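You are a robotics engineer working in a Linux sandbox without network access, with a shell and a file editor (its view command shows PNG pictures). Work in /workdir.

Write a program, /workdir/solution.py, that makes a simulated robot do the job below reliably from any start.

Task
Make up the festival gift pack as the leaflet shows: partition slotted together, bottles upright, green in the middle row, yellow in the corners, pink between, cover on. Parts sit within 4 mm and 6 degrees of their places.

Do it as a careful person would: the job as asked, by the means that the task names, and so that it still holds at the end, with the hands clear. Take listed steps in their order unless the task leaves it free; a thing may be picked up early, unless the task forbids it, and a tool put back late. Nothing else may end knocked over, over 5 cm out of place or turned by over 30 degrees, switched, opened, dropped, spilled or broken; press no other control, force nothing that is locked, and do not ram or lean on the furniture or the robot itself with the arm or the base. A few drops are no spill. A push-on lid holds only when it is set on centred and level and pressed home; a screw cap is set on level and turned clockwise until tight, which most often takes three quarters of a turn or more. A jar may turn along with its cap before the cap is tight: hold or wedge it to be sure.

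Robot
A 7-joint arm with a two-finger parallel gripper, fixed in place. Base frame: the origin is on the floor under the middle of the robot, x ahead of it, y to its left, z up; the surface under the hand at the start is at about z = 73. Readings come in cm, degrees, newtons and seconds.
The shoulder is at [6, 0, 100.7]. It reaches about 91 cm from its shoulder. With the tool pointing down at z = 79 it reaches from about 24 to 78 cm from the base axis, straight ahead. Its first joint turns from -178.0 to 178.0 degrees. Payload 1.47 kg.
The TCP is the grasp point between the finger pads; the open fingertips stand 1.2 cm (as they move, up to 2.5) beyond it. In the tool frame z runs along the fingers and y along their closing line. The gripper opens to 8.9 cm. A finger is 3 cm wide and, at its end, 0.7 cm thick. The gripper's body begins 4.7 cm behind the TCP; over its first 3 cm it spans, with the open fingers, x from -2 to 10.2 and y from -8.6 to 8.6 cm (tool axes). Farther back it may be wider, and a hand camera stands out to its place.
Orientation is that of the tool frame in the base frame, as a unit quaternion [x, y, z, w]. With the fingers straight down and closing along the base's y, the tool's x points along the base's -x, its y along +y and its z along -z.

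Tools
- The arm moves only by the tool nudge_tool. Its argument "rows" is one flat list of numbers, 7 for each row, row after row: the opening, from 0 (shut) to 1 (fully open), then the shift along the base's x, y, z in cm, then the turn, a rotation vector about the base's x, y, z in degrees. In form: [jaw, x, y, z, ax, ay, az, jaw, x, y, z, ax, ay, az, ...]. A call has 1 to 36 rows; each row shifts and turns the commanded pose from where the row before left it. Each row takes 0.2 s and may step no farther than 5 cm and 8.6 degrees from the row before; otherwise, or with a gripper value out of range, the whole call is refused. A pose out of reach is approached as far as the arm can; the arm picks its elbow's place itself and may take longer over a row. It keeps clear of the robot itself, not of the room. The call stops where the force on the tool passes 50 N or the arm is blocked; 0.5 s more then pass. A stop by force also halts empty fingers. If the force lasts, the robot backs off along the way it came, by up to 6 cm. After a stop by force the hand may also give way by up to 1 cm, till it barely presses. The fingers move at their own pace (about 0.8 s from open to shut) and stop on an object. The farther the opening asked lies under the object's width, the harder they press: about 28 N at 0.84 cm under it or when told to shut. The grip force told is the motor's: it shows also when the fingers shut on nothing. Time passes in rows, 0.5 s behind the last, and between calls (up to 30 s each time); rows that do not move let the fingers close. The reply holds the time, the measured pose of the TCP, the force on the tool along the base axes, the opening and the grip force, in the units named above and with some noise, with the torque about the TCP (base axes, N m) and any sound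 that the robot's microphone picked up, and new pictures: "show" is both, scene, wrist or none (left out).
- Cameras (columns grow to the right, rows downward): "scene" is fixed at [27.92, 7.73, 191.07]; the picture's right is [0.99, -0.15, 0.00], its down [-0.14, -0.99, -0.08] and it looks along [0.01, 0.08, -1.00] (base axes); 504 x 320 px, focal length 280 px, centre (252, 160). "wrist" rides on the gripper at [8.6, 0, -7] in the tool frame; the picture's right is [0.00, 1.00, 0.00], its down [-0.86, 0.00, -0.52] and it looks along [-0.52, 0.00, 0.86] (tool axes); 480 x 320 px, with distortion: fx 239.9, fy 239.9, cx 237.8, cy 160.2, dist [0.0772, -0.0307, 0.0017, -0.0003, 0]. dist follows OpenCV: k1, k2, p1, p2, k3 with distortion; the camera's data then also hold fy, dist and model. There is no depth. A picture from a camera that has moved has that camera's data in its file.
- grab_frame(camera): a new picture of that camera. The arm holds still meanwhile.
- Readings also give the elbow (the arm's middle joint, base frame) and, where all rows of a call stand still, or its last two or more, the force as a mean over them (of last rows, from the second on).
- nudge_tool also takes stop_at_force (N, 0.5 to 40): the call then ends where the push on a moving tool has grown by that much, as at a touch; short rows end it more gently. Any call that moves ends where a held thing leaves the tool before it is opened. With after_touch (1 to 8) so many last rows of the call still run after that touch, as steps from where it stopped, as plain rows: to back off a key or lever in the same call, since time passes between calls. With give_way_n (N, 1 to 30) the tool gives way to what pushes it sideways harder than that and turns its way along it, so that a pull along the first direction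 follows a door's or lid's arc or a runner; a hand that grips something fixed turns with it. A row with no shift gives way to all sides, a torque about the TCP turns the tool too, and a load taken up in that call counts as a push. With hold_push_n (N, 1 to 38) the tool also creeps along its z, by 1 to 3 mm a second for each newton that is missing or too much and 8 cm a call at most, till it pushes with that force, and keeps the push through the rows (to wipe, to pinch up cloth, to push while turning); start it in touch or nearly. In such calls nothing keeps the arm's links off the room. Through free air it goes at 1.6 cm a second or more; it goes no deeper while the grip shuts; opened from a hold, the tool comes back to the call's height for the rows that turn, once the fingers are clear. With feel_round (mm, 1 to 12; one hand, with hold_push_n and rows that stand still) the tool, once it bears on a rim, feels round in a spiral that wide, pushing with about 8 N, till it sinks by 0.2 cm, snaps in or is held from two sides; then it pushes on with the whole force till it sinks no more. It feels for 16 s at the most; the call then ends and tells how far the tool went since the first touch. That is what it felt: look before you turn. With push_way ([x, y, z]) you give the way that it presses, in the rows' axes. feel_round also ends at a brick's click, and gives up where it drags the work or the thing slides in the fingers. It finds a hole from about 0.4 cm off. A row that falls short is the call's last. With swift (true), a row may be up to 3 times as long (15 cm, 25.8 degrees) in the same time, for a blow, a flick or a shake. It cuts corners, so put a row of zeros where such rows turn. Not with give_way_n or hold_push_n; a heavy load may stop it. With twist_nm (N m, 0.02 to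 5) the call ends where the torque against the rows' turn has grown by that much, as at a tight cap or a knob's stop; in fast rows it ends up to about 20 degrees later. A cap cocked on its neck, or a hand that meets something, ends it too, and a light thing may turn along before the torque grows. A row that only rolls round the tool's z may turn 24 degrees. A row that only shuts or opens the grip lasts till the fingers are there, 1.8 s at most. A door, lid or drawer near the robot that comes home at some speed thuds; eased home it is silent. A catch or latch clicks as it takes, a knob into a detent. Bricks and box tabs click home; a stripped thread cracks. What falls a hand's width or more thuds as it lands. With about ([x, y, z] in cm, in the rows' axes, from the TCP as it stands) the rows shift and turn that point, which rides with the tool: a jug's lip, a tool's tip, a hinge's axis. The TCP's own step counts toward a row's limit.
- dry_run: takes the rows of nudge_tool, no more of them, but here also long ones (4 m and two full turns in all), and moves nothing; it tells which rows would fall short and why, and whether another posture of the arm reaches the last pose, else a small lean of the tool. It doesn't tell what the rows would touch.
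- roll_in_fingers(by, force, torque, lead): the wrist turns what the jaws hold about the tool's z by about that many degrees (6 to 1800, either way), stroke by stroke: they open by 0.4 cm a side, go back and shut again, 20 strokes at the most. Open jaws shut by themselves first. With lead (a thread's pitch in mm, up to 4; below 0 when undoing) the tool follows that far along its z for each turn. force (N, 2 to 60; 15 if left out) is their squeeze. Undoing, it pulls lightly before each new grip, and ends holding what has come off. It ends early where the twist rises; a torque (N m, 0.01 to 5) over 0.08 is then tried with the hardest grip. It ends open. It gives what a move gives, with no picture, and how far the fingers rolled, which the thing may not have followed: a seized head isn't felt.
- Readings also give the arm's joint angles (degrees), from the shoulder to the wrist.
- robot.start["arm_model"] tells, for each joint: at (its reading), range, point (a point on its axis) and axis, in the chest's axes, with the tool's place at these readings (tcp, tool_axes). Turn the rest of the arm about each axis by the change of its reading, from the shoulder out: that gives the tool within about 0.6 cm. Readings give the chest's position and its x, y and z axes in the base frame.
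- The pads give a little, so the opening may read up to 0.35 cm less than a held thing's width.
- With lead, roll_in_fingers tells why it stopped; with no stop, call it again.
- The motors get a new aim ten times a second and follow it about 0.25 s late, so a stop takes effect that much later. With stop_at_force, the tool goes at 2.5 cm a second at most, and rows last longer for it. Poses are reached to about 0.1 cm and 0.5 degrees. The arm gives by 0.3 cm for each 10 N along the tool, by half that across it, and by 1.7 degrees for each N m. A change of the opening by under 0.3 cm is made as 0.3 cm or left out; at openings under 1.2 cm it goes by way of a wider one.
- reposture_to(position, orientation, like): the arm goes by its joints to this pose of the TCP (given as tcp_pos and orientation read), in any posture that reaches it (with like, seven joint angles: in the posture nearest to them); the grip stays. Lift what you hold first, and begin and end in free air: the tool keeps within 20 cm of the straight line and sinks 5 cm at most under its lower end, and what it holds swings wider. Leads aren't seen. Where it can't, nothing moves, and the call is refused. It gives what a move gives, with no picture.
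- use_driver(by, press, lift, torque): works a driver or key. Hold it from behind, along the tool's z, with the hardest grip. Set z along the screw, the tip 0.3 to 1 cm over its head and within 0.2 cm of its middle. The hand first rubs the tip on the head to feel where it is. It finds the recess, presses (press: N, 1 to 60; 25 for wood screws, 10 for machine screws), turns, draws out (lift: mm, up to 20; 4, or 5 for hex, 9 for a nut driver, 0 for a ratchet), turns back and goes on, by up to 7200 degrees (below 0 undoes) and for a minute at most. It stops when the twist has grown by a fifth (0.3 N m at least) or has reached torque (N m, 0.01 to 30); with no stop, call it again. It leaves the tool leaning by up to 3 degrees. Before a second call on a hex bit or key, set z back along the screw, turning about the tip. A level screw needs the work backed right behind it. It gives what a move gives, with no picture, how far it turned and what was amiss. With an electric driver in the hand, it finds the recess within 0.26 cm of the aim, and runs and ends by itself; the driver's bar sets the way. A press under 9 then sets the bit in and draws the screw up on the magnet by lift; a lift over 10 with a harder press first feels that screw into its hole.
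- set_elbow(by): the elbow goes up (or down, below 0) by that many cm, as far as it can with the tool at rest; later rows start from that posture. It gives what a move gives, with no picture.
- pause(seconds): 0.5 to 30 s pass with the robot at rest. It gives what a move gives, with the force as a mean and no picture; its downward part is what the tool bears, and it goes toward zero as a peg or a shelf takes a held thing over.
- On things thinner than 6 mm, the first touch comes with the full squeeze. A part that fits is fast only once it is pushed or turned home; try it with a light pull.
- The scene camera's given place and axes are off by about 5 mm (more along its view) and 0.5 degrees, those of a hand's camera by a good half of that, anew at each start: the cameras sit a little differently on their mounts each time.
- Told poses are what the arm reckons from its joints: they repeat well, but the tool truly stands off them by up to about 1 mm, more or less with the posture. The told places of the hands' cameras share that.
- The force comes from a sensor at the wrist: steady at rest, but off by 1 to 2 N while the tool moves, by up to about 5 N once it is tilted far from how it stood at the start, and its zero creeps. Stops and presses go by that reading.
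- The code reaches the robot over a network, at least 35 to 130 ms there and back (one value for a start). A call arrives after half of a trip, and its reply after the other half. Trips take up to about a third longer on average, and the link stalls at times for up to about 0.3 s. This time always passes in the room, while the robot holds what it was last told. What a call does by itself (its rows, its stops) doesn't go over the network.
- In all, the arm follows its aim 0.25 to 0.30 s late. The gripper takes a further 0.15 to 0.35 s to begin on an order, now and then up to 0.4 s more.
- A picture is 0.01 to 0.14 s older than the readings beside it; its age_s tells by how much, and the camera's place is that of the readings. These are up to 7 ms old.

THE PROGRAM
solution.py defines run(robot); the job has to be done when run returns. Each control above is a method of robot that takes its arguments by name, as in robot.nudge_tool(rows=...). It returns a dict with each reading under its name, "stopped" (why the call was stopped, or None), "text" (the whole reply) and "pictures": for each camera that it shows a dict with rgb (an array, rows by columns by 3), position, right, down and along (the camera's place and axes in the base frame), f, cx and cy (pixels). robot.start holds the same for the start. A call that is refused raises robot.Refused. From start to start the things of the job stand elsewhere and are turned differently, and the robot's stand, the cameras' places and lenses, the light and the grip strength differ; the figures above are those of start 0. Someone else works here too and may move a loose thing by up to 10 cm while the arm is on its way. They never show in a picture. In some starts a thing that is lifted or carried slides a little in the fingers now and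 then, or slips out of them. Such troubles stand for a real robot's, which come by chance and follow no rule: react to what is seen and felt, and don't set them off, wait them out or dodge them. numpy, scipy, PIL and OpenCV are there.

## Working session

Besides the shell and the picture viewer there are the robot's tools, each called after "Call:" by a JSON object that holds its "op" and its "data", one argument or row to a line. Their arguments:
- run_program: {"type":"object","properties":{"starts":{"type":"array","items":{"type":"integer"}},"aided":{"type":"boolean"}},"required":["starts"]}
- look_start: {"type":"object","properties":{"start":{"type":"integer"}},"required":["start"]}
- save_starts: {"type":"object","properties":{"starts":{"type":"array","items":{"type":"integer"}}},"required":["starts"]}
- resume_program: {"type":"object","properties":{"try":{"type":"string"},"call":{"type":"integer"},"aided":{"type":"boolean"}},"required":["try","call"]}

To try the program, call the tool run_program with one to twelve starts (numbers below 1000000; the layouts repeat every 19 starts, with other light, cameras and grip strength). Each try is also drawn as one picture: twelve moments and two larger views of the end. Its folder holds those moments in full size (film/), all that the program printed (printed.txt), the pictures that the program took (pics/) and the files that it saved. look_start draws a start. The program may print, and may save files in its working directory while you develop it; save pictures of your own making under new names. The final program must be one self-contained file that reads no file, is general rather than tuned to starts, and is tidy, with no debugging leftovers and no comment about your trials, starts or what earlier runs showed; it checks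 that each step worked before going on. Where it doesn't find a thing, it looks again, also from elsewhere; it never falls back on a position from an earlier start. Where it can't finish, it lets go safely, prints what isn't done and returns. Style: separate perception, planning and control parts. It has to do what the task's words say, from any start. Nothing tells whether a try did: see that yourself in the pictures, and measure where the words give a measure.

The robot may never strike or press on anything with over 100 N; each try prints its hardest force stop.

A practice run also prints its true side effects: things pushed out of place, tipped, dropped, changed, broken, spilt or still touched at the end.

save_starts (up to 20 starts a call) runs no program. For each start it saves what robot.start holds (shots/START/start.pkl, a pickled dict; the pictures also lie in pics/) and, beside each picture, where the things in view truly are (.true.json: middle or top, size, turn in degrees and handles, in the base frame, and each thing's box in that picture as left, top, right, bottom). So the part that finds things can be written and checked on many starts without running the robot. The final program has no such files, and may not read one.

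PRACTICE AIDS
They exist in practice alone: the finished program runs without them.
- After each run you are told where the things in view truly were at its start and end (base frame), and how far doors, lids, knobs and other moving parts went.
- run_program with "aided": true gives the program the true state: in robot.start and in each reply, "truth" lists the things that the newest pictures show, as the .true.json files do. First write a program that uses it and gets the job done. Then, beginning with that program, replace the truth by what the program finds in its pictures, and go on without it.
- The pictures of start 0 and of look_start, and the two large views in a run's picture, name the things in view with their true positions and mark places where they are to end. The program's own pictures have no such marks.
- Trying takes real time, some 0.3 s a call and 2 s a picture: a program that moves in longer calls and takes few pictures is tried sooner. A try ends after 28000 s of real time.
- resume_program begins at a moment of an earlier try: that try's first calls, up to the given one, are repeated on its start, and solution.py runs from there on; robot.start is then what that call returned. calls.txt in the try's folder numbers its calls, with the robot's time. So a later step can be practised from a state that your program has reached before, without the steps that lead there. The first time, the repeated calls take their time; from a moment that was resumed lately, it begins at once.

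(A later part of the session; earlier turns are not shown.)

```bash
cd /workdir; sed -n 1,420p src/d_ctl.py
```

```text
# =============================================================================
# Control: the arm
# =============================================================================
class Mishap(Exception):
    """A step went wrong in a way that another attempt may mend."""


class OutOfReach(Mishap):
    """The arm fell short of its aim."""


class Jam(Mishap):
    """A part does not go into its place."""


class NotYet(Exception):
    """A step has to wait till other parts are out of the way."""


class GiveUp(Exception):
    """The job can't be carried on."""


@dataclass
class Load:
    """The part in the fingers."""
    handling: Handling
    held: np.ndarray            # its pose in the tool's frame
    way: list                   # the tool's poses by which it came from where it waited


def yielding(push):
    """The level step by which the hand gives way to a push."""
    return np.clip(0.06 * push[:2], -0.1, 0.1) * (np.linalg.norm(push[:2]) > 0.6)


class Arm:
    """Moves the tool along paths and keeps the latest readings."""

    def __init__(self, robot, camera, planner):
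        self.robot, self.camera, self.planner = robot, camera, planner
        self.reply = robot.start
        self.aim = self.pose    # the pose that the arm was last told to hold
        self.opening = self.gap
        self.load = None

    @property
    def pose(self):
        return tool_pose(self.reply)

    @property
    def gap(self):
        return self.reply['finger_gap']

    @property
    def wrench(self):
        """The force on the tool and the torque about it."""
        return np.array([self.reply.get('mean force', self.reply['wrist_force']), self.reply['torque']], float)

    def follow(self, path, opening=None, rest=0, look=False, **options):
        """Runs through a path's poses, then stands for rest rows. Tells whether it touched nothing."""
        if opening is not None:
            self.opening = opening
        path = list(path) + [path[-1]] * rest
        while path:
            rows = self.next_rows(path)
            if look and not path:
                options['show'] = 'wrist'
            self.reply = self.robot.nudge_tool(rows=rows, **options)
            self.take_stock(settled=rest >= 2 and not path)
            if self.reply['stopped']:
                if 'stop_at_force' in options:
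                    return False
                raise Mishap(f"the arm was stopped: {self.reply['stopped']}")
        return True

    def next_rows(self, path):
        """Takes as much off the front of a path as one call can run, and moves the aim there."""
        rows = []
        while path and len(rows) < 36:
            steps = steady(self.aim, path[0], 4.9)
            turn = (rotation_of(steps[0]) * rotation_of(self.aim).inv()).as_rotvec(degrees=True)
            rows.append([min(1.0, self.opening / FULL_GAP), *(steps[0][:3, 3] - self.aim[:3, 3]), *turn])
            self.aim = steps[0]
            if len(steps) == 1:
                path.pop(0)
        return [float(value) for row in rows for value in row]

    def take_stock(self, settled):
        """Brings the aim into line with the readings, and notices if the load is gone."""
        length, turn = separation(self.aim, self.pose)
        if turn > (0.6 if settled else 2.0):
            self.aim = self.pose
        elif self.reply['stopped'] or length > (0.13 if settled else 0.8):
            note('resync', length) if not self.reply['stopped'] else None
            self.aim = frame(self.pose[:3, 3], turn=rotation_of(self.aim))
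        if self.load and self.gap < self.load.handling.width / 2:
            self.load = None
            raise Mishap('the part slipped out of the fingers')
        if length > 1.5 and not self.reply['stopped']:
            raise OutOfReach('the arm fell short of its aim')

    def glide(self, goal, pace=2.5, **options):
        self.follow(straight(self.aim, goal, pace), **options)

    def swing(self, goal, pace=2.8, **options):
        self.follow(self.planner.swing(self.aim, goal, pace), **options)

    def rise(self, z):
        """Goes up to a height: straight at first, then as the arm's reach allows."""
        if self.aim[2, 3] < z - 0.5:
            free = raised(self.aim, min(6.0, z - self.aim[2, 3]))
            top = self.planner.within_reach(at_least(free, z))
            try:
                self.follow(straight(self.aim, free, 1.5) + straight(free, top, 2.5))
            except OutOfReach:
                self.glide(top)

    def travel(self, goal):
        """Takes the empty hand through free air, and brings the elbow back up."""
        try:
            self.reply = self.robot.reposture_to(position=goal[:3, 3].tolist(),
                                                 orientation=rotation_of(goal).as_quat().tolist(),
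                                                 like=self.planner.posture(goal).tolist())
        except self.robot.Refused:
            self.swing(goal)
        else:
            self.aim = goal
            self.take_stock(settled=False)

    def view_from(self, pose, opening=None):
        self.swing(pose, 2.2 if self.load else 2.8, opening=opening, rest=2, look=True)
        return self.view()

    def view(self):
        """What the wrist camera showed at the end of the last move."""
        return View(self.camera, self.reply)

    def touches(self, goal, force, pace=0.4):
        """Creeps toward a goal. Tells whether it met something on the way."""
        return not self.follow(steady(self.aim, goal, pace), stop_at_force=force)

    def creep(self, goal):
        """Creeps to a goal, trying once more after a touch. Tells whether it got there, or very nearly."""
        return any(not self.touches(goal, 5.0) or separation(self.pose, goal)[0] < 0.7 for _ in range(2))

    def lower_into(self, seat):
        """Lowers the load till it stands on its seat, and presses it home. Tells whether it could."""
        tare, below = self.wrench, raised(seat, -0.5)
        if self.load.handling is STRIP:
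            if not self.thread_in(raised(seat, BASE_DEPTH), tare):
                return False
            below[:2, 3] = self.aim[:2, 3]
        for _ in range(8):
            top = at_least(below, self.aim[2, 3])
            near = raised(below, min(top[2, 3] - below[2, 3], 0.9))
            if self.follow([top] + steady(top, near, 0.35) + steady(near, below, 0.15), stop_at_force=3.5):
                return False
            note('down', self.pose[:3, 3] - seat[:3, 3])
            if self.pose[2, 3] - seat[2, 3] < self.load.handling.slide:
                return self.press(raised(below, -0.2), tare)
            if not self.ease_past(tare):
                return False
            below[:2, 3] = self.aim[:2, 3]
        return False

    def thread_in(self, mouth, tare):
        """Feels a strip in past the base's lip. It backs off from an end that bears, lest it turn in the fingers."""
        self.touches(raised(mouth, 1.0), 3.5)
        across = self.pose[:3, 1]
        step, along = np.array([0, 0, -0.12]), np.cross([0, 0, 1], across)
        for _ in range(45):
            push, torque = self.feel(step, tare)
            step = np.r_[yielding(push), -0.12]
            if push[2] > 1.0:
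                step += [0, 0, 0.17] - 0.08 * np.sign(torque @ across) * along
            elif self.aim[2, 3] < mouth[2, 3] - 0.55:
                return True
        return False

    def press(self, goal, tare):
        """Presses the load down lightly, and eases off again. Tells whether it was borne."""
        if self.touches(goal, 7.0, 0.15):
            return True
        borne = (self.wrench - tare)[0, 2] > 3.0
        self.follow([raised(self.aim, self.pose[2, 3] - self.aim[2, 3])])
        return borne

    def ease_past(self, tare):
        """Presses lightly on what the load has caught on and yields sideways. Tells whether it came free."""
        step = np.array([0, 0, -0.12])
        for _ in range(7):
            push, _ = self.feel(step, tare)
            if step[2] < 0 and push[2] < 0.7 and np.linalg.norm(push[:2]) < 1.0:
                return True
            step = np.r_[yielding(push), -0.12 if push[2] < 2.8 else 0.0 if push[2] < 4.0 else 0.08]
        return False

    def feel(self, step, tare):
        """Takes a small step, and returns the push and the torque that the load then meets."""
        self.follow([shifted(self.aim, step)], rest=3)
        note('  press', self.pose[:3, 3], *(self.wrench - tare))
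        return self.wrench - tare

    def let_go(self):
        opening, self.load = self.load.handling.opening, None
        try:
            self.follow([self.aim], opening, rest=3)
        except Mishap:          # a stop halts the fingers too
            self.follow([self.aim], opening, rest=3)


# =============================================================================
# Control: looking for things
# =============================================================================
class Lookout:
    """Takes the camera about and keeps track of where things are."""

    def __init__(self, arm, places):
        self.arm, self.camera, self.planner = arm, arm.camera, arm.planner
        self.cells = [place for place in places if place.handling is BOTTLE]
        self.table = TABLE_Z
        self.base = self.rack = self.cover = None
        self.crate = None       # the middle of the board that the bottles wait on
        self.racked = []        # (kind, pose) of the strips that were last seen in the rack
        self.slotted = []       # the places that hold their strips
        self.waiting = []       # (colour, pose) of the bottles that aren't packed yet
        self.packed = {}        # for each cell that holds its bottle, the bottle's pose in the base's frame
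        self.fallen = {}        # for a colour, the pose of a bottle that lies where it can't be got at yet
        self.twists = itertools.cycle((0, 30, -30))     # each search is made from other sides

    @property
    def bottles(self):
        """(colour, pose) of all of the bottles that are known to stand."""
        return self.waiting + [(cell.kind, self.base @ pose) for cell, pose in self.packed.items()]

    def lacks(self, colour):
        return sum(other == colour for other, _ in self.bottles) < BOTTLES_PER_COLOUR

    def point(self, position, height):
        return np.array([*position[:2], self.table + height])

    def fly_over(self, pose):
        """Takes the empty hand over the top of everything till it is above a pose."""
        self.arm.rise(self.table + TRAVEL_HEIGHT)
        self.arm.travel(self.planner.within_reach(at_least(pose, self.table + TRAVEL_HEIGHT)))

    def go_to(self, pose, opening):
        self.fly_over(pose)
        self.arm.swing(pose, opening=opening, rest=2)

    def visit(self, stations, opening=None):
        """Takes the empty hand to each station, and yields the views."""
        self.fly_over(stations[0])
        for station in stations:
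            try:
                yield self.arm.view_from(station, opening)
            except OutOfReach:
                yield self.arm.view_from(self.arm.aim)

    def survey(self):
        """Looks along the table till it has seen the base, the cover, the strips and the bottles."""
        self.arm.rise(self.table + 39)
        views, caps, racks, base = [], [], [], None
        for bearing in (40, 0, 80, -40, 20, 60, 120, -20, 100):
            station = self.planner.station(self.planner.around(bearing, 56, self.table), 54)
            view, = self.visit([station], FULL_GAP)
            views.append(view)
            self.camera.balance([seen.raw for seen in views])
            base = best_of([base, find_base(view, self.table + BASE_HEIGHT)])
            if self.cover is None and (found := find_cover(view, self.table + BOARD + COVER_HEIGHT)):
                self.cover = found.pose
            if found := find_rack(view, self.table + BOARD + STRIP_HEIGHT):
                racks.append(found)
            caps += [f.pose[:3, 3] for _, f in find_caps([view], *view.footprint(self.table + BOARD + BOTTLE_HEIGHT))]
            if len(views) >= 3 and base and self.cover is not None and racks and len(caps) >= 10:
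                self.base, self.rack = base.pose, max(racks, key=lambda rack: rack[0])[1]
                self.crate = np.median([cap for cap in caps if apart(frame(cap), self.base) > 15] or caps, 0)
                return
        raise GiveUp('not all of the parts could be found')

    def calibrate(self):
        """Learns the camera's true seat and the table's height from the empty base, wherever that now is."""
        for least in (0.85, 0.8, 0.7, 0.7):
            centre, stations = self.base[:3, 3], []
            for twist, lean, distance, aside in ((0, 0, 33, 0), (80, 0, 33, 7), (80, 29, 29, -7), (0, 29, 27, 0),
                                                 (-80, 29, 29, 7), (-80, 0, 33, -7), (0, 15, 34, 9)):
                heading = self.planner.homeward(centre) + twist
                stations.append(self.planner.station(centre + aside * unit(heading + 90), distance, heading, lean))
            views = list(self.visit(stations))
            found = calibrate(self.camera, views, self.base)
            note('calibrated', self.camera.correction, found)
            if found.holds(least):
                self.base, self.table = found.pose, found.pose[2, 3] - BASE_HEIGHT
                return
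            self.camera.correction = np.zeros(6)
            if found := best_of(find_base(view, self.table + BASE_HEIGHT) for view in views[-4:]):
                self.base = found.pose
            else:
                self.survey()
        raise GiveUp('the base could not be measured')

    # ---- the base ------------------------------------------------------------
    def fit_base(self, views, guess):
        """The base's fit near a guess, allowing for all that is known to hide it."""
        load = self.arm.load
        through_cover = load is not None and load.handling is COVER
        for view in views:
            view.bottles = [pose for _, pose in self.waiting]
            if through_cover:
                view.cover = view.tool @ load.held
            elif load and load.handling is BOTTLE:
                view.bottles.append(view.tool @ load.held)
        caps = self.packed.values()
        shape = CapShape([cap[:3, 3] for cap in caps]) if through_cover else BaseShape(caps)
        found = fit(views, shape, guess, (0.5, 0.5, 0, 0, 0, 2))
        note('base', found)
        return found

    def update_base(self, views):
        """Measures the base where it was, or wherever else the last view shows it. Tells whether it could."""
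        def sure(candidate):
            return candidate.holds(0.5, 30) and candidate.doubt[:2].max() < 0.04

        found, z = self.fit_base(views, self.base), self.base[2, 3]
        if not sure(found) and (elsewhere := find_base(views[-1], z, yaw_of(self.base), self.packed.values())):
            found = self.fit_base(views[-1:], raised(elsewhere.pose, z - elsewhere.pose[2, 3]))
        if sure(found):
            self.base = found.pose
        return sure(found)

    def seek_base(self):
        stations = self.planner.stations_round(self.base[:3, 3], 34)
        if not any(self.update_base([view]) for view in self.visit(stations, FULL_GAP)):
            raise GiveUp('the base could not be found again')

    def in_base(self, pose):
        return (np.abs(transform(inverse(self.base), pose[:3, 3])[:2]) < LIP_HALF).all()

    # ---- the parts that wait -------------------------------------------------
    def board(self):
        """The middle of the top of the board with the rack and the cover; its y axis points to the table's edge."""
        rack = frame(self.point(self.rack[:3, 3], BOARD), yaw_of(self.rack))
        return nearest_way_round(rack, yaw_of(self.cover)) @ frame((0, -RACK_ON_BOARD, 0))

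    def neighbours(self, strip):
        return [(kind, pose) for kind, pose in self.racked if is_another(1.0, strip, [pose])]

    def can_wait(self, strip, kind):
        """Whether a fallen strip lies low and clear of the base, while another of its kind stands in the rack."""
        ends = [face_of(strip) @ frame((side * STRIP_LENGTH[kind] / 2, 0, 0)) for side in (-1, 0, 1)]
        return lies_flat(strip) and kind in dict(self.racked) and not any(self.in_base(end) for end in ends)

    def bears(self, strip):
        """Whether a strip lies on the cover."""
        return (np.abs(transform(inverse(self.cover), face_of(strip)[:3, 3])) < (*COVER_HALF, 1.8)).all()

    def bed(self, strip):
        """The pose and the half sizes of the top on which a lying strip can be slid about."""
        if self.bears(strip):
            return self.cover, COVER_HALF
        return self.board() @ frame((0, BOARD_HALF[1] - 44, -BOARD)), (99, 50)

    def obstacles(self, part, floor=BOARD + COMB, sunk=0.0):
        """What stands round a part, with a floor at a height over the table and the cover sunk by some way."""
        board = self.board()
        tops = [(frame(self.point(part[:3, 3], floor)), (99, 99)), (raised(board, -0.4), BOARD_HALF),
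                (raised(self.cover, -sunk), COVER_HALF), (raised(self.cover, KNOB_HEIGHT), (KNOB_RADIUS,) * 2)]
        combs = [(board @ frame((side * COMB_SPACING / 2, RACK_ON_BOARD, COMB)), COMB_HALF) for side in (1, -1)]
        walls = [(self.base @ frame(unit(90 * side) * (LIP_HALF[side % 2] + 0.5), 90 * side),
                  (0.5, LIP_HALF[1 - side % 2] + 1.0)) for side in range(4)]
        bottles = [(raised(frame(pose[:3, 3], yaw), -depth), (half, 0.45 * half))
                   for _, pose in self.bottles if apart(pose, part) < 30
                   for depth, half in ((0, CAP_RADIUS + 0.3), (3.0, BOTTLE_RADIUS)) for yaw in range(0, 180, 45)]
        standing = self.neighbours(part) + [(place.kind, self.base @ place.pose) for place in self.slotted]
        strips = [(pose, (STRIP_LENGTH[kind] / 2, STRIP_THICKNESS / 2)) for kind, pose in standing]
        return Obstacles(tops + combs + walls + bottles + strips)

    def obstacles_over_bed(self, strip):
        """What stands round a lying strip, for fingers that feel their way down to what it lies on."""
        return self.obstacles(strip, floor=-1.0, sunk=0.8 * self.bears(strip))

    def standing_strips(self, kind):
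        """Yields the poses of the strips of a kind in the rack, in the order in which they are best taken."""
        centre = self.point(self.rack[:3, 3], BOARD + STRIP_HEIGHT)
        heading = yaw_of(nearest_way_round(self.rack, self.planner.homeward(centre)))
        for k, view in enumerate(self.visit(self.planner.stations_round(centre, 24, heading), FULL_GAP)):
            half, turn = (6, 6) if k == 0 else (14, 30)
            self.racked = [strip for strip in find_strips(view, frame(centre, heading), (half, half), turn)
                           if not self.in_base(strip[1])]
            note('strips', self.racked)
            if len(self.racked) == STRIP_COUNT:
                self.rack = frame(np.median([pose[:3, 3] for _, pose in self.racked], 0), yaw_of(self.racked[0][1]))
            poses = [pose for other, pose in self.racked if other == kind]
            for pose in sorted(poses, key=lambda pose: -apart(pose, self.cover)):
                close = self.arm.view_from(self.planner.station(pose[:3, 3], 21, yaw_of(pose)))
                found = fit([close], StripShape(kind), pose, (0.5, 0.5, 0, 0, 0, 2), (0.3, 0.15))
                note('strip', found)
                if found.holds(0.4):
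                    yield found.pose

    def seek_fallen_strip(self, kind, count):
        """The pose of a strip that has fallen; None if count of its kind stand in the rack, or if none is found."""
        rack, base = self.rack[:3, 3], self.base[:3, 3]
        known, twist = None, next(self.twists)
        for spot, height in ((rack, 4), ((rack + base) / 2, 4), (base, 4), (self.cover[:3, 3], 10)):
            stations = self.planner.stations_aslant(self.point(spot, height), self.planner.homeward(spot) + twist / 2)
            views = list(self.visit(stations, FULL_GAP))
            guesses = []
            if known is None:
                standing, askew = sort_rack(views, frame(self.point(rack, BOARD + STRIP_HEIGHT), yaw_of(self.rack)))
                note('standing', count, ' '.join(k for k, _ in standing))
                if sum(other == kind for other, _ in standing) >= count:
                    return None
                hidden = [strip for strip in self.racked if all(apart(strip[1], pose) > 1.2 for _, pose in standing)]
                self.racked = standing + hidden
                known = [pose for _, pose in self.racked] + [self.base @ place.pose for place in self.slotted]
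                guesses = [(0.0, pose) for other, pose in askew if other == kind]
            fallen = find_fallen_strips(views, kind, self.table)
            guesses = [guess for guess in fallen if shows_strip(views, kind, *guess)] + guesses
```

```bash
cd /workdir; sed -n 420,760p src/d_ctl.py
```

```text
            guesses = [guess for guess in fallen if shows_strip(views, kind, *guess)] + guesses
            note('fallen', guesses)
            for pose in [pose for score, pose in guesses if is_another(score, pose, known)][:3]:
                middle = transform(pose, (0, 0, -STRIP_HEIGHT / 2))
                heading = self.planner.homeward(middle) + wrap(yaw_along(pose) - self.planner.homeward(middle), 180)
                score, pose = measure_strip(list(self.visit(self.planner.stations_aslant(middle, heading))), kind, pose)
                if pose is not None and is_another(score, pose, known):
                    return resting(pose, self.table)
        return None

    def count_bottles(self):
        """Lists the upright bottles that aren't packed, looking from more sides while some are missing."""
        crate = frame(self.point(self.crate, BOARD + BOTTLE_HEIGHT))
        heading = self.planner.homeward(self.crate) + next(self.twists)
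        views, self.waiting = [], []
        for view in self.visit(self.planner.stations_round(crate[:3, 3] + 10 * unit(heading), 38, heading), FULL_GAP):
            views.append(view)
            if len(views) < 3:
                continue
            for colour, found in find_caps(views[-3:], crate, (40, 40)):
                near = apart(found.pose, crate) < 23 or apart(found.pose, self.base) < 17
                if near and all(apart(found.pose, pose) > 3.5 for _, pose in self.bottles):
                    self.waiting.append((colour, found.pose))
            note('bottles', [(c, p[:3, 3]) for c, p in self.waiting])
            if not any(self.lacks(colour) for colour in COLOURS):
                break

    def locate_crate(self):
        """Counts the bottles while the crate is full, each time round the middle of those found before."""
        for _ in range(3):
            self.count_bottles()
            if self.waiting:
                self.crate = np.mean([pose[:3, 3] for _, pose in self.waiting], 0)
            if len(self.waiting) >= len(self.cells):
                return

    def seek_stray_bottle(self, colour):
        """The pose of a bottle of a colour that the count has missed, or None."""
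        standing = [pose for other, pose in self.bottles if other == colour]

        def maps_of(spot):
            stations = self.planner.stations_aslant(self.point(spot, max(8.0, spot[2] - self.table)))
            return [BottleMap(view, colour, standing) for view in self.visit(stations, FULL_GAP)]

        crate, base = self.point(self.crate, 0), self.point(self.base[:3, 3], 0)
        outward = 12 * unit(self.planner.bearing(crate))
        for spot in ((crate + base) / 2, crate, base, crate + outward, crate - 0.7 * outward, 1.4 * crate - 0.4 * base,
                     self.point(self.cover[:3, 3], 17)):
            maps = maps_of(spot)
            score, pose = find_fallen_bottle(maps, self.point(spot, 0))
            note('stray', colour, score, transform(pose, (0, 0, -6.2)), pose)
            if score > 0.5:
                middle = transform(pose, (0, 0, -BOTTLE_HEIGHT / 2))
                score, pose = find_fallen_bottle(maps + maps_of(middle), self.point(middle, 0))
                note('stray2', colour, score, transform(pose, (0, 0, -6.2)), pose)
                if score > 0.6 and self.obstacles(pose, floor=0.0).gaps(axis_of(pose, 2.0)).min() > 0.5:
                    return toppled(pose[:3, 3], pose[:3, 2])
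        return None

    def is_blocked(self, cell):
        """Whether a fallen bottle lies over a cell."""
        seat = self.base @ cell.pose
        return any(apart(frame(point), seat) < 2 * BOTTLE_RADIUS and point[2] > self.base[2, 3]
                   for pose in self.fallen.values() for point in axis_of(pose))

    def next_bottle(self, colour):
        """Strikes the bottle of a colour that is nearest to the base off the list, and returns its pose."""
        choices = [k for k, (other, _) in enumerate(self.waiting) if other == colour]
        if not choices:
            raise NotYet(f'no {colour} bottle can be got at')
        return self.waiting.pop(min(choices, key=lambda k: apart(self.waiting[k][1], self.base)))[1]

    def seek_cover(self):
        """Measures the cover, whether it still waits or lies on the pack. Tells whether it could."""
        heights = (BOARD + COVER_HEIGHT, BASE_HEIGHT - LEDGE_DEPTH + COVER_HEIGHT)
        stations = [self.planner.stations_round(self.point(pose[:3, 3], height), 26)
                    for pose, height in zip((self.cover, self.base), heights)]
        for view in self.visit([station for pair in zip(*stations) for station in pair], FULL_GAP):
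            for height in heights:
                if found := find_cover(view, self.table + height):
                    note('cover', found)
                    self.cover = nearest_way_round(found.pose, self.planner.bearing(found.pose[:3, 3]) + 90)
                    return True
        return False

    # ---- the parts that were put in ------------------------------------------
    def views_of(self, seat, distance, aside, turn=90):
        """Two views of a pose in the pack, from either side."""
        centre = seat[:3, 3] - 4 * unit(self.planner.bearing(seat[:3, 3]))
        offset = aside * unit(yaw_of(seat) + turn)
        stations = [self.planner.station(centre + side * offset, distance) for side in (1, -1)]
        return list(self.visit(stations, FULL_GAP))

    def inspect(self, place):
        """Looks at a place from two sides, and if need be from two more. Tells whether its part sits in it."""
        for distance, aside, turn in ((24, 5, 90), (28, 7, 45)):
            views = self.views_of(self.base @ place.pose, distance, aside, turn)
            if place.handling is not COVER and not self.update_base(views):
                self.seek_base()
            elif place in self.review_cells(views) if place.handling is BOTTLE else self.shows(views, place):
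                return True
        self.packed.pop(place, None)
        return False

    def review_partition(self):
        """Strikes the strips that no longer sit in their places off the list."""
        self.slotted = [place for place in self.slotted if self.inspect(place)]

    def review_pack(self):
        """Looks over all of the cells once more."""
        views = self.views_of(raised(self.base, BOTTLE_HEIGHT - BASE_DEPTH), 27, 4)
        seen = self.review_cells(views) if self.update_base(views) else {}
        for cell in self.cells:
            if cell not in seen:
                self.inspect(cell)

    def review_cells(self, views):
        """Measures the bottles that the views show in cells of their colour, and returns those cells."""
        caps = find_caps(views, self.base @ frame((0, 0, BOTTLE_HEIGHT - BASE_DEPTH)), np.add(LIP_HALF, 1))
        seen = {cell: inverse(self.base) @ found.pose for colour, found in caps for cell in self.cells
                if colour == cell.kind and separation(self.base @ cell.pose, found.pose)[0] < 0.8}
        note('cells', len(seen), len(self.packed), [(self.cells.index(c), (p - c.pose)[:3, 3]) for c, p in seen.items()])
        self.packed.update(seen)
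        return seen

    def off_centre(self):
        """The cells whose bottles stand too far from their middles."""
        return [cell for cell, pose in self.packed.items() if apart(pose, cell.pose) > 0.25]

    def shows(self, views, place):
        """Whether the views show a strip or the cover in its place."""
        seat = self.base @ place.pose
        if place.handling is STRIP:
            found = fit(views, StripShape(place.kind), seat, (0, 0.3, 0.3, 0, 0, 1), (0.3, 0.15))
        else:
            found = fit(views, CoverShape, seat, (0.3, 0.3, 0.5, 2, 2, 2))
        length, turn = separation(seat, found.pose)
        note('inspect', place.kind, found.support, (inverse(seat) @ found.pose)[:3, 3], turn)
        return found.holds() and length < 0.4 and turn < 2.0


# =============================================================================
# Control: handling the parts
# =============================================================================
class Handler:
    """Takes parts up and sets them down."""

    def __init__(self, lookout):
        self.lookout, self.arm, self.planner = lookout, lookout.arm, lookout.planner

    def take(self, part, grip, place):
        """Grasps a part and lifts it to the carrying height."""
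        way = self.planner.way_out(grip, part, place, self.lookout.base)
        self.grasp(part, grip, place.handling, way)
        if place.handling is STRIP and 2 < tilt_of(part) < 20:
            self.draw_out()
        legs = zip([self.arm.aim] + way[1:], way[1:], (1.2, 2.0, 2.0))
        self.arm.follow([pose for start, end, pace in legs for pose in straight(start, end, pace)])
        if self.arm.gap > 1.1 * place.handling.width + 0.2:
            raise Mishap('the part does not sit right in the fingers')

    def grasp(self, part, grip, handling, way):
        """Shuts the fingers on a part from just above it."""
        arm = self.arm
        if not all(arm.creep(pose) for pose in grip.way_in(part)):
            raise Mishap('the fingers met something on their way down')
        arm.follow([arm.aim], 0.0, rest=5)
        note('gripped', arm.gap, (inverse(arm.pose) @ part)[:3, 3])
        if arm.gap < handling.width / 2:
            arm.follow([arm.aim], grip.opening, rest=3)
            raise Mishap('the fingers did not get hold of the part')
        arm.load = Load(handling, grip.held(part, arm.pose), way)
        if handling is STRIP:
            self.lookout.racked = self.lookout.neighbours(part)

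    def draw_out(self):
        """Lifts a leaning strip gently off the combs. Where it is wedged in their teeth, it is first set upright."""
        arm, held = self.arm, self.arm.load.held
        start, foot = arm.aim, frame((0, 0, COMB / 2 - STRIP_HEIGHT))
        upright = start @ held @ foot @ rolled(-roll_of(start @ held)) @ inverse(held @ foot)
        for pose in (start, upright):
            arm.glide(pose, 0.2)
            note('draw', roll_of(arm.pose @ held), arm.gap, arm.wrench[0], arm.wrench[1])
            if not arm.touches(raised(pose, COMB + 0.3), 2.0, 0.2):
                return
        arm.glide(upright, 0.2)
        arm.let_go()
        raise Mishap('the strip is wedged')

    def put(self, place):
        """Sets the load into its place; where it jams, the base is measured anew and the aim varied."""
        arm, lookout = self.arm, self.lookout
        turn, _ = self.planner.way_round(place, lookout.base, arm.load.held)

        def seat(x=0.0, y=0.0):
            return lookout.base @ place.pose @ frame((x, y, 0), turn) @ inverse(arm.load.held)

        for offset in ((0, 0), (0, 0), (0.13, 0), (-0.13, 0), (0, 0.15), (0, -0.15)):
            stations = self.planner.stations_over_base(raised(seat(), place.drop), lookout.base)
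            if not any(lookout.update_base([self.look_past_load(station)]) for station in stations):
                raise Mishap('the base is no longer where it was')
            over = raised(seat(*offset), place.drop)
            arm.swing(over, 2.0, rest=2)
            if arm.touches(raised(seat(*offset), place.handling.entry + 1.6), 5.0, 0.5):
                raise Mishap('something is in the way over the pack')
            if arm.lower_into(seat(*offset)):
                note('home', True, (arm.pose - seat())[:3, 3])
                arm.let_go()
                return
            note('AGAIN')
            arm.rise(over[2, 3])
        raise Jam('the part does not go into its place')

    def look_past_load(self, station):
        """The view from a station. If the cover is held, the view also tells how it now sits in the fingers."""
        view, load = self.arm.view_from(station), self.arm.load
        if load.handling is COVER:
            guesses = [raised(view.tool @ load.held, -slid) for slid in (0, 0.7, 1.4)]
            found = best_of(fit([view], CoverShape, guess, (0.3, 0.3, 1, 1, 1, 3)) for guess in guesses)
            note('in hand', found.support, (inverse(view.tool @ load.held) @ found.pose)[:3, 3], separation(view.tool @ load.held, found.pose)[1])
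            if found.holds():
                load.held = inverse(view.tool) @ found.pose
        return view

    def set_down(self, part):
        arm = self.arm
        seat = part @ inverse(arm.load.held)
        arm.swing(self.planner.within_reach(raised(seat, 5)), 2.0, rest=2)
        if not arm.touches(raised(seat, 1.5), 4.0) and not arm.touches(raised(seat, -1.2), 4.0, 0.25):
            if arm.load.handling is not FLAT_STRIP:     # which tips in the fingers rather than push back
                raise Mishap('there is nothing to set the part on')
        note('laid', (arm.pose - seat)[:3, 3], separation(arm.pose, seat)[1], arm.reply['joint angles'])
        arm.let_go()
        return part

    def set_over(self, part, grip, handling, position):
        """Lifts a part a little and sets it down again at a position close by."""
        arm, start = self.arm, grip.pose(part)
        self.grasp(part, grip, handling, [start] + [raised(start, 0.8)] * 3)
        seat = shifted(start, position - transform(arm.pose, arm.load.held[:3, 3]))
        note('CENTRE', (seat - start)[:3, 3])
        arm.follow(straight(arm.aim, raised(start, 0.8), 0.4) + straight(raised(start, 0.8), raised(seat, 0.8), 0.2))
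        if not arm.lower_into(seat):
            raise Mishap('the part does not settle')
        arm.let_go()

    def withdraw(self):
        """Puts back what the hand holds, if anything, and takes the hand up into free air."""
        arm = self.arm
        try:
            if arm.load:
                start, lifted, clear, inner = arm.load.way
                arm.rise(inner[2, 3])
                arm.swing(inner, 2.0)
                arm.follow(straight(inner, clear, 2.0) + straight(clear, lifted, 2.0))
                arm.touches(raised(start, -0.3), 4.0)
        except Mishap as mishap:
            print(f'While putting a part back: {mishap}')
            if arm.load:
                arm.touches(raised(arm.aim, self.lookout.table + 3 - arm.aim[2, 3]), 4.0)
        if arm.load:
            arm.let_go()
        for _ in range(3):
            with contextlib.suppress(Mishap):
                arm.rise(self.lookout.table + TRAVEL_HEIGHT)


# =============================================================================
# Control: getting back what has fallen
# =============================================================================
class Rescuer:
    """Brings a fallen strip or bottle into a pose in which it can be packed. The cover serves as a bench."""

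    def __init__(self, handler):
        self.handler, self.lookout, self.arm, self.planner = handler, handler.lookout, handler.arm, handler.planner
        self.tried = []                 # the means by which the present strip was to be freed
        self.pushed = np.zeros(3)       # the sum of all pushes, which the loose board may have followed

    # ---- strips --------------------------------------------------------------
    def recover_strip(self, part, place):
        """Takes up a strip that doesn't stand free in the rack, or else moves it to where another attempt can."""
        lookout, grip = self.lookout, self.face_grip(part, place.kind)
        if grip is None and lies_flat(part) and self.pinch_edges(part, place.kind):
            part = self.lay_on_cover(part)
            grip = self.face_grip(part, place.kind)
        if grip is None:
            self.free_strip(part, place)
            raise Mishap('the fingers could not take the fallen strip as it lay')
        self.tried.clear()
        note('raising', part, roll_of(part), 'lean', grip.lean, 'depth', grip.depth, 'askew', grip.askew, 'along', grip.along, grip.opening)
        lookout.go_to(grip.hover(part, 10), grip.opening)
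        self.handler.take(part, grip, place)
        self.regrip(place, grip.turn)

    def free_strip(self, part, place):
        """Moves a strip, or what hems it in, by the means that has been tried least."""
        moves = {'tip': lambda: self.tip_onto_cover(part, place), 'push': lambda: self.push_endwise(part, place.kind),
                 'make room': lambda: self.shift_cover(part), 'slide': lambda: self.slide(part, place.kind)}
        for means in sorted(moves, key=self.tried.count):
            if moves[means]():
                self.tried.append(means)
                return
        raise GiveUp('a strip has fallen where the fingers cannot get round it')

    def face_grip(self, part, kind):
        return self.lookout.obstacles(part).choose(self.planner.face_grips(part, kind, self.lookout.cover), part)

    def rest_for(self, part):
        """Where the face of a lying strip is laid for the fingers to get round it."""
        return face_of(self.lookout.cover @ jutting_from_cover(part))

    def pinch_edges(self, part, kind):
        """Takes up a lying strip by its edges. Tells whether it could."""
        arm, lookout, face = self.arm, self.lookout, face_of(part)
        grip = lookout.obstacles_over_bed(part).choose(self.planner.edge_grips(face, kind, self.rest_for(part)), face)
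        if grip is None:
            return False
        lookout.go_to(grip.hover(face, 10), grip.opening)
        if not arm.creep(grip.hover(face, 0.9)):
            return False
        bearing = {}
        if arm.touches(grip.hover(face, -1.2), 3.0, 0.15):      # the fingertips have to stay on the table as they close
            bearing = {'hold_push_n': 4.0}
            arm.follow([arm.aim], rest=8, **bearing)
        note('edge touch', bearing, grip.lean, grip.along, grip.askew, roll_of(face), (inverse(grip.pose(face)) @ arm.pose)[:3, 3], arm.wrench[0])
        arm.follow([arm.aim], grip.opening - 1.35, rest=5, **bearing)   # lightly, so that it doesn't spring out
        note('edges', arm.gap, arm.reply['gripper_force'], arm.wrench[0], (inverse(grip.pose(face)) @ arm.pose)[:3, 3])
        start = arm.aim
        if arm.reply['gripper_force'] < 8.0:
            arm.follow([raised(start, 1.0)], grip.opening, rest=3)
            return False
        clear = self.planner.within_reach(at_least(start, lookout.table + CARRY_HEIGHT + 4))
        arm.load = Load(FLAT_STRIP, grip.held(face, arm.pose), [start, clear, clear, clear])
        arm.follow(straight(start, raised(start, 1.5), 0.4))
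        arm.opening = 0.0
        arm.rise(clear[2, 3])
        return True

    def lay_on_cover(self, part):
        """Lays the pinched strip where the fingers can get round it, and returns its new pose."""
        rest = jutting_from_cover(part)
```

```bash
cd /workdir; sed -n 760,1050p src/d_ctl.py
```

```text
        rest = jutting_from_cover(part)
        return self.set_on_cover([face_of(rest)]) @ inverse(face_of(rest)) @ rest

    def regrip(self, place, turn):
        """Stands the held strip on the cover, between the open fingers, and takes it anew by its middle."""
        part = self.set_on_cover([STANDING_ON_COVER, STANDING_ON_COVER @ frame(yaw=180)])
        self.handler.take(part, self.planner.strip_grip(part, place, self.lookout.base, [turn]), place)

    def set_on_cover(self, poses):
        """Sets the load down at the handiest of some poses on the cover, and returns where it now is."""
        return self.handler.set_down(self.planner.spot_on_cover(self.lookout.cover, poses, self.arm.load.held))

    def tip_onto_cover(self, part, place):
        """Takes a strip that is upside down and lets it tip over on the cover. Tells whether it could."""
        grip = self.face_grip(upended(part), place.kind)
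        if grip is None or lies_flat(part) and self.lookout.bears(part):
            return False
        note('TIP', grip)
        self.lookout.go_to(grip.hover(upended(part), 10), grip.opening)
        self.handler.take(upended(part), grip, place)
        self.set_on_cover([LEANING_ON_COVER, LEANING_ON_COVER @ frame(yaw=180)])
        self.arm.glide(self.arm.aim @ frame((0, 0, -4)), 0.5, opening=3.0)
        return True

    def push_endwise(self, part, kind):
        """Pushes a leaning strip along till its far end stands free. Tells whether it could."""
        top = part if abs(roll_of(part)) < 90 else upended(part)
        if abs(roll_of(top)) >= 70:
            return False
        along = unit(yaw_along(top))
        for length in sorted((3.5, -3.5, 5.5, -5.5), key=lambda length: np.linalg.norm(self.pushed + length * along)):
            push = self.lookout.obstacles(part).choose(self.planner.pushing_grips(top, kind, length), top)
            if push and self.face_grip(shifted(top, length * along), kind):
                note('PUSH', length, push)
                self.lookout.go_to(push.hover(top, 10), push.opening)
                if self.arm.creep(push.way_in(top)[0]):
                    self.arm.touches(push.pose(top), 4.0)
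                    self.pushed += length * along
                    self.arm.glide(shifted(self.arm.aim, -0.3 * length * along), 0.5)
                    return True
        return False

    def shift_cover(self, part):
        """Moves the cover along its board, away from a fallen strip. Tells whether there was room to."""
        lookout, cover = self.lookout, self.lookout.cover
        board = lookout.board()
        side = -np.sign(transform(inverse(board), lookout.base[:3, 3])[0])
        shift = side * 5.0 - transform(inverse(board), cover[:3, 3])[0]
        x, y, _ = np.abs(transform(inverse(cover), face_of(part)[:3, 3])) - [*COVER_HALF, 0]
        if side * shift < 1.5 or not 0 < max(x, y) < 9:
            return False
        note('SHIFT COVER', shift)
        grip = self.planner.cover_grip(cover, COVER_PLACE, lookout.base)
        lookout.go_to(grip.hover(cover, 4), grip.opening)
        self.handler.set_over(cover, grip, COVER, transform(cover, (shift, 0, 0)))
        return True

    def slide(self, part, kind):
        """Draws a lying strip along under the shut fingertips. Tells whether there was room to."""
        arm, lookout, planner = self.arm, self.lookout, self.planner
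        face, obstacles = levelled(face_of(part)), lookout.obstacles_over_bed(part)
        if not lies_flat(part):
            return False
        shift = planner.freeing_shift(face, kind, obstacles, lookout.bed(part), self.rest_for(part))
        if shift is None:
            return False
        grip = obstacles.choose(planner.touching_grips(face, kind, shift), face)
        note('SLIDE', shift, grip)
        if grip is None:
            return False
        lookout.go_to(grip.hover(face, 5), grip.opening)
        if arm.touches(grip.hover(face, -1.5), 3.0, 0.25):
            arm.follow([arm.aim] * 3 + straight(arm.aim, shifted(arm.aim, shift), 0.25), hold_push_n=4.0)
        return True

    # ---- bottles -------------------------------------------------------------
    def recover_bottle(self, colour):
        """Gets a missing bottle to stand, and returns its pose; None if it isn't found or can't be got at yet."""
        arm, lookout, planner = self.arm, self.lookout, self.planner
        lookout.seek_cover()
        part = lookout.seek_stray_bottle(colour)
        if part is None or part[2, 2] > 0.99:
            return None if part is None else frame(part[:3, 3])
        obstacles = lookout.obstacles(part, floor=0.0)
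        if grip := obstacles.choose(planner.righting_grips(part), part):
            self.lift_bottle(part, grip, (lookout.cover @ STANDING_ON_COVER)[:3, 3])
            part = self.set_on_cover([frame((0, COVER_HALF[1] - 3.2, BOTTLE_HEIGHT), yaw) for yaw in range(0, 360, 10)])
            arm.glide(arm.aim @ frame((0, 0, -5)), 1.0)
            arm.rise(part[2, 3] + 11)
            return part
        crate = lookout.point(lookout.crate, BOARD)
        if grip := obstacles.choose(planner.side_grips(part, range(-114, 115, 12)), part):
            spot = planner.spot_on_crate(crate, lookout.obstacles(frame(crate), floor=-9), grip)
            if spot is not None:
                self.lift_bottle(part, grip, crate)
                self.handler.set_down(spot)
                raise Mishap('the fallen bottle had to be laid on the crate first')
        lookout.fallen[colour] = part
        return None

    def lift_bottle(self, part, grip, goal):
        """Takes up a fallen bottle and carries it, leaning as it was, till it is over a position."""
        arm, start = self.arm, grip.pose(part)
        note('righting', part, grip, tilt_of(start), self.planner.twist(start))
        height = self.lookout.table + CARRY_HEIGHT + BOTTLE_HEIGHT + 2 - grip.depth
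        clear = self.planner.within_reach(at_least(raised(start, 6), height))
        handling = FALLEN_BOTTLE if grip.depth > CAP_HEIGHT else replace(BOTTLE, opening=grip.opening)
        self.lookout.go_to(grip.hover(part, 10), grip.opening)
        self.handler.grasp(part, grip, handling, [start, raised(start, 6), clear, clear])
        arm.rise(clear[2, 3])
        turn = self.planner.homeward(goal) - yaw_of(start)
        over = frame((*goal[:2], clear[2, 3]), turn) @ frame(turn=rotation_of(start))
        arm.swing(self.planner.within_reach(over), 2.0)


# =============================================================================
# Control: the job
# =============================================================================
ATTEMPTS = 10                   # at one place


class Job:
    """Fills the leaflet's places one by one."""

    def __init__(self, robot):
        camera = Camera(robot.start)
        self.planner = Planner(robot.start, camera)
        self.arm = Arm(robot, camera, self.planner)
        self.places = leaflet()
        self.lookout = Lookout(self.arm, self.places)
        self.handler = Handler(self.lookout)
        self.rescuer = Rescuer(self.handler)

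    @property
    def to_do(self):
        done = [*self.lookout.slotted, *self.lookout.packed]
        return [place for place in self.places if place not in done]

    def run(self):
        self.lookout.survey()
        self.lookout.calibrate()
        self.lookout.locate_crate()
        self.lookout.seek_cover()
        self.slot_partition()
        self.pack_bottles()
        self.fill(COVER_PLACE, self.pick_cover)

    def slot_partition(self):
        """Puts the strips in, also any that has come out again. After a failure it first looks for a fallen one."""
        failures = 0
        for _ in range(8 * STRIP_COUNT):
            place = self.to_do[0]
            if place.handling is not STRIP:
                return
            if failures == ATTEMPTS:
                break
            with self.attempt(place):
                if not (failures and self.pick_fallen_strip(place, patient=failures == 1)):
                    self.pick_strip(place)
                self.handler.put(place)
            failures = 0 if self.lookout.inspect(place) else failures + 1
            if not failures:
                self.lookout.slotted.append(place)
        raise GiveUp('the partition could not be slotted together')

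    def pack_bottles(self):
        """Fills the cells, and goes over them again till all of the bottles are seen in their places."""
        for _ in range(3):
            for cell in self.lookout.cells:
                if cell in self.to_do:
                    with contextlib.suppress(NotYet):
                        self.fill(cell, self.pick_bottle)
                    self.tidy()
            self.lookout.review_pack()
            self.tidy()
            if self.to_do[0].handling is COVER:
                return
        raise GiveUp('not all of the bottles could be packed')

    def fill(self, place, pick):
        for _ in range(ATTEMPTS):
            with self.attempt(place):
                pick(place)
                self.handler.put(place)
            if self.lookout.inspect(place):
                return
        raise GiveUp(f'the {place.name} could not be put in its place')

    def tidy(self):
        """Centres the bottles that have shifted in their cells."""
        for _ in range(2):
            for cell in self.lookout.off_centre():
                with self.attempt(cell):
                    self.centre_bottle(cell)
                self.lookout.inspect(cell)

    @contextlib.contextmanager
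    def attempt(self, place):
        try:
            yield
        except Mishap as mishap:
            print(f'{place.name}: {mishap}')
            note('MISHAP', mishap)
            self.handler.withdraw()
            if isinstance(mishap, Jam) and place.handling is STRIP:
                self.lookout.review_partition()

    # ---- picking -------------------------------------------------------------
    def pick_strip(self, place):
        lookout, part = self.lookout, None
        for part in lookout.standing_strips(place.kind):
            if grip := lookout.obstacles(part).choose(self.planner.rack_grips(part, place, lookout.base), part):
                break
        else:
            if part is None:
                raise Mishap(f'no {place.name} stands in the rack')
            return self.rescuer.recover_strip(part, place)
        view = self.arm.view_from(grip.hover(part, 5.6), grip.opening)
        found = fit([view], StripShape(place.kind), part, (0, 0.3, 0, 0, 0, 0), (0.3, 0.15))
        note('strip hover', grip.lean, grip.depth, grip.aside, grip.lead_in[0].depth, grip.lead_in[0].askew, found)
        if not found.holds(0.5):
            raise Mishap('the strip is no longer where it was')
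        self.handler.take(found.pose, grip, place)

    def pick_fallen_strip(self, place, patient):
        """Takes up a strip of the place's kind that has fallen. Tells whether it did.

        If patient, it leaves one that is hard to get at till its like are out of the rack, and out of the way.
        """
        lookout = self.lookout
        lookout.seek_cover()
        part = lookout.seek_fallen_strip(place.kind, sum(other.kind == place.kind for other in self.to_do))
        if part is None:
            return False
        if patient and lookout.can_wait(part, place.kind) and not self.rescuer.face_grip(part, place.kind):
            return False
        self.rescuer.recover_strip(part, place)
        return True

    def pick_bottle(self, place):
        lookout, part = self.lookout, None
        lookout.fallen.pop(place.kind, None)
        if lookout.lacks(place.kind):
            lookout.count_bottles()
        if lookout.lacks(place.kind):
            part = self.rescuer.recover_bottle(place.kind)
        if lookout.is_blocked(place):
            raise NotYet('a fallen bottle lies over the cell')
        if part is None:
            part = lookout.next_bottle(place.kind)
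        self.handler.take(*self.approach_bottle(part, place), place)

    def approach_bottle(self, part, place):
        """Brings the open fingers over a bottle's cap. Returns its exact pose and the grip for it."""
        grip = self.planner.bottle_grip(part, place, self.lookout.base)
        stations = [shifted(grip.pose(part), 5 * unit(yaw_of(grip.pose(part))) + [0, 0, 11]), grip.hover(part, 3.55)]
        views = list(self.lookout.visit(stations, BOTTLE.opening))
        found = fit_cap(views, part)
        note('cap', grip.lean, found)
        if not found.holds() or place.kind not in [colour_at(view, found.pose) for view in views]:
            raise Mishap('the bottle is no longer where it was')
        return found.pose, grip

    def centre_bottle(self, cell):
        part, grip = self.approach_bottle(self.lookout.base @ self.lookout.packed[cell], cell)
        self.handler.set_over(part, grip, BOTTLE, (self.lookout.base @ cell.pose)[:3, 3])

    def pick_cover(self, place):
        if not self.lookout.seek_cover():
            raise GiveUp('the cover could not be found again')
        part = self.lookout.cover
        grip = self.planner.cover_grip(part, place, self.lookout.base)
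        view = self.arm.view_from(raised(grip.pose(part), 4.5), COVER.opening)
        found = fit([view], CoverShape, part, (0.3, 0.3, 0.3, 0, 0, 1))
        note('cover hover', grip.lean, found)
        if not found.holds():
            raise Mishap('the cover is no longer where it was')
        self.handler.take(found.pose, grip, place)


def run(robot):
    job = Job(robot)
    try:
        job.run()
    except (GiveUp, Mishap, robot.Refused) as trouble:
        print(f'Stopped: {trouble}.')
        print('Not put in place:', ', '.join(place.name for place in job.to_do))
        with contextlib.suppress(Mishap, robot.Refused):
            job.handler.withdraw()
    else:
        print('The gift pack is made up.')
```

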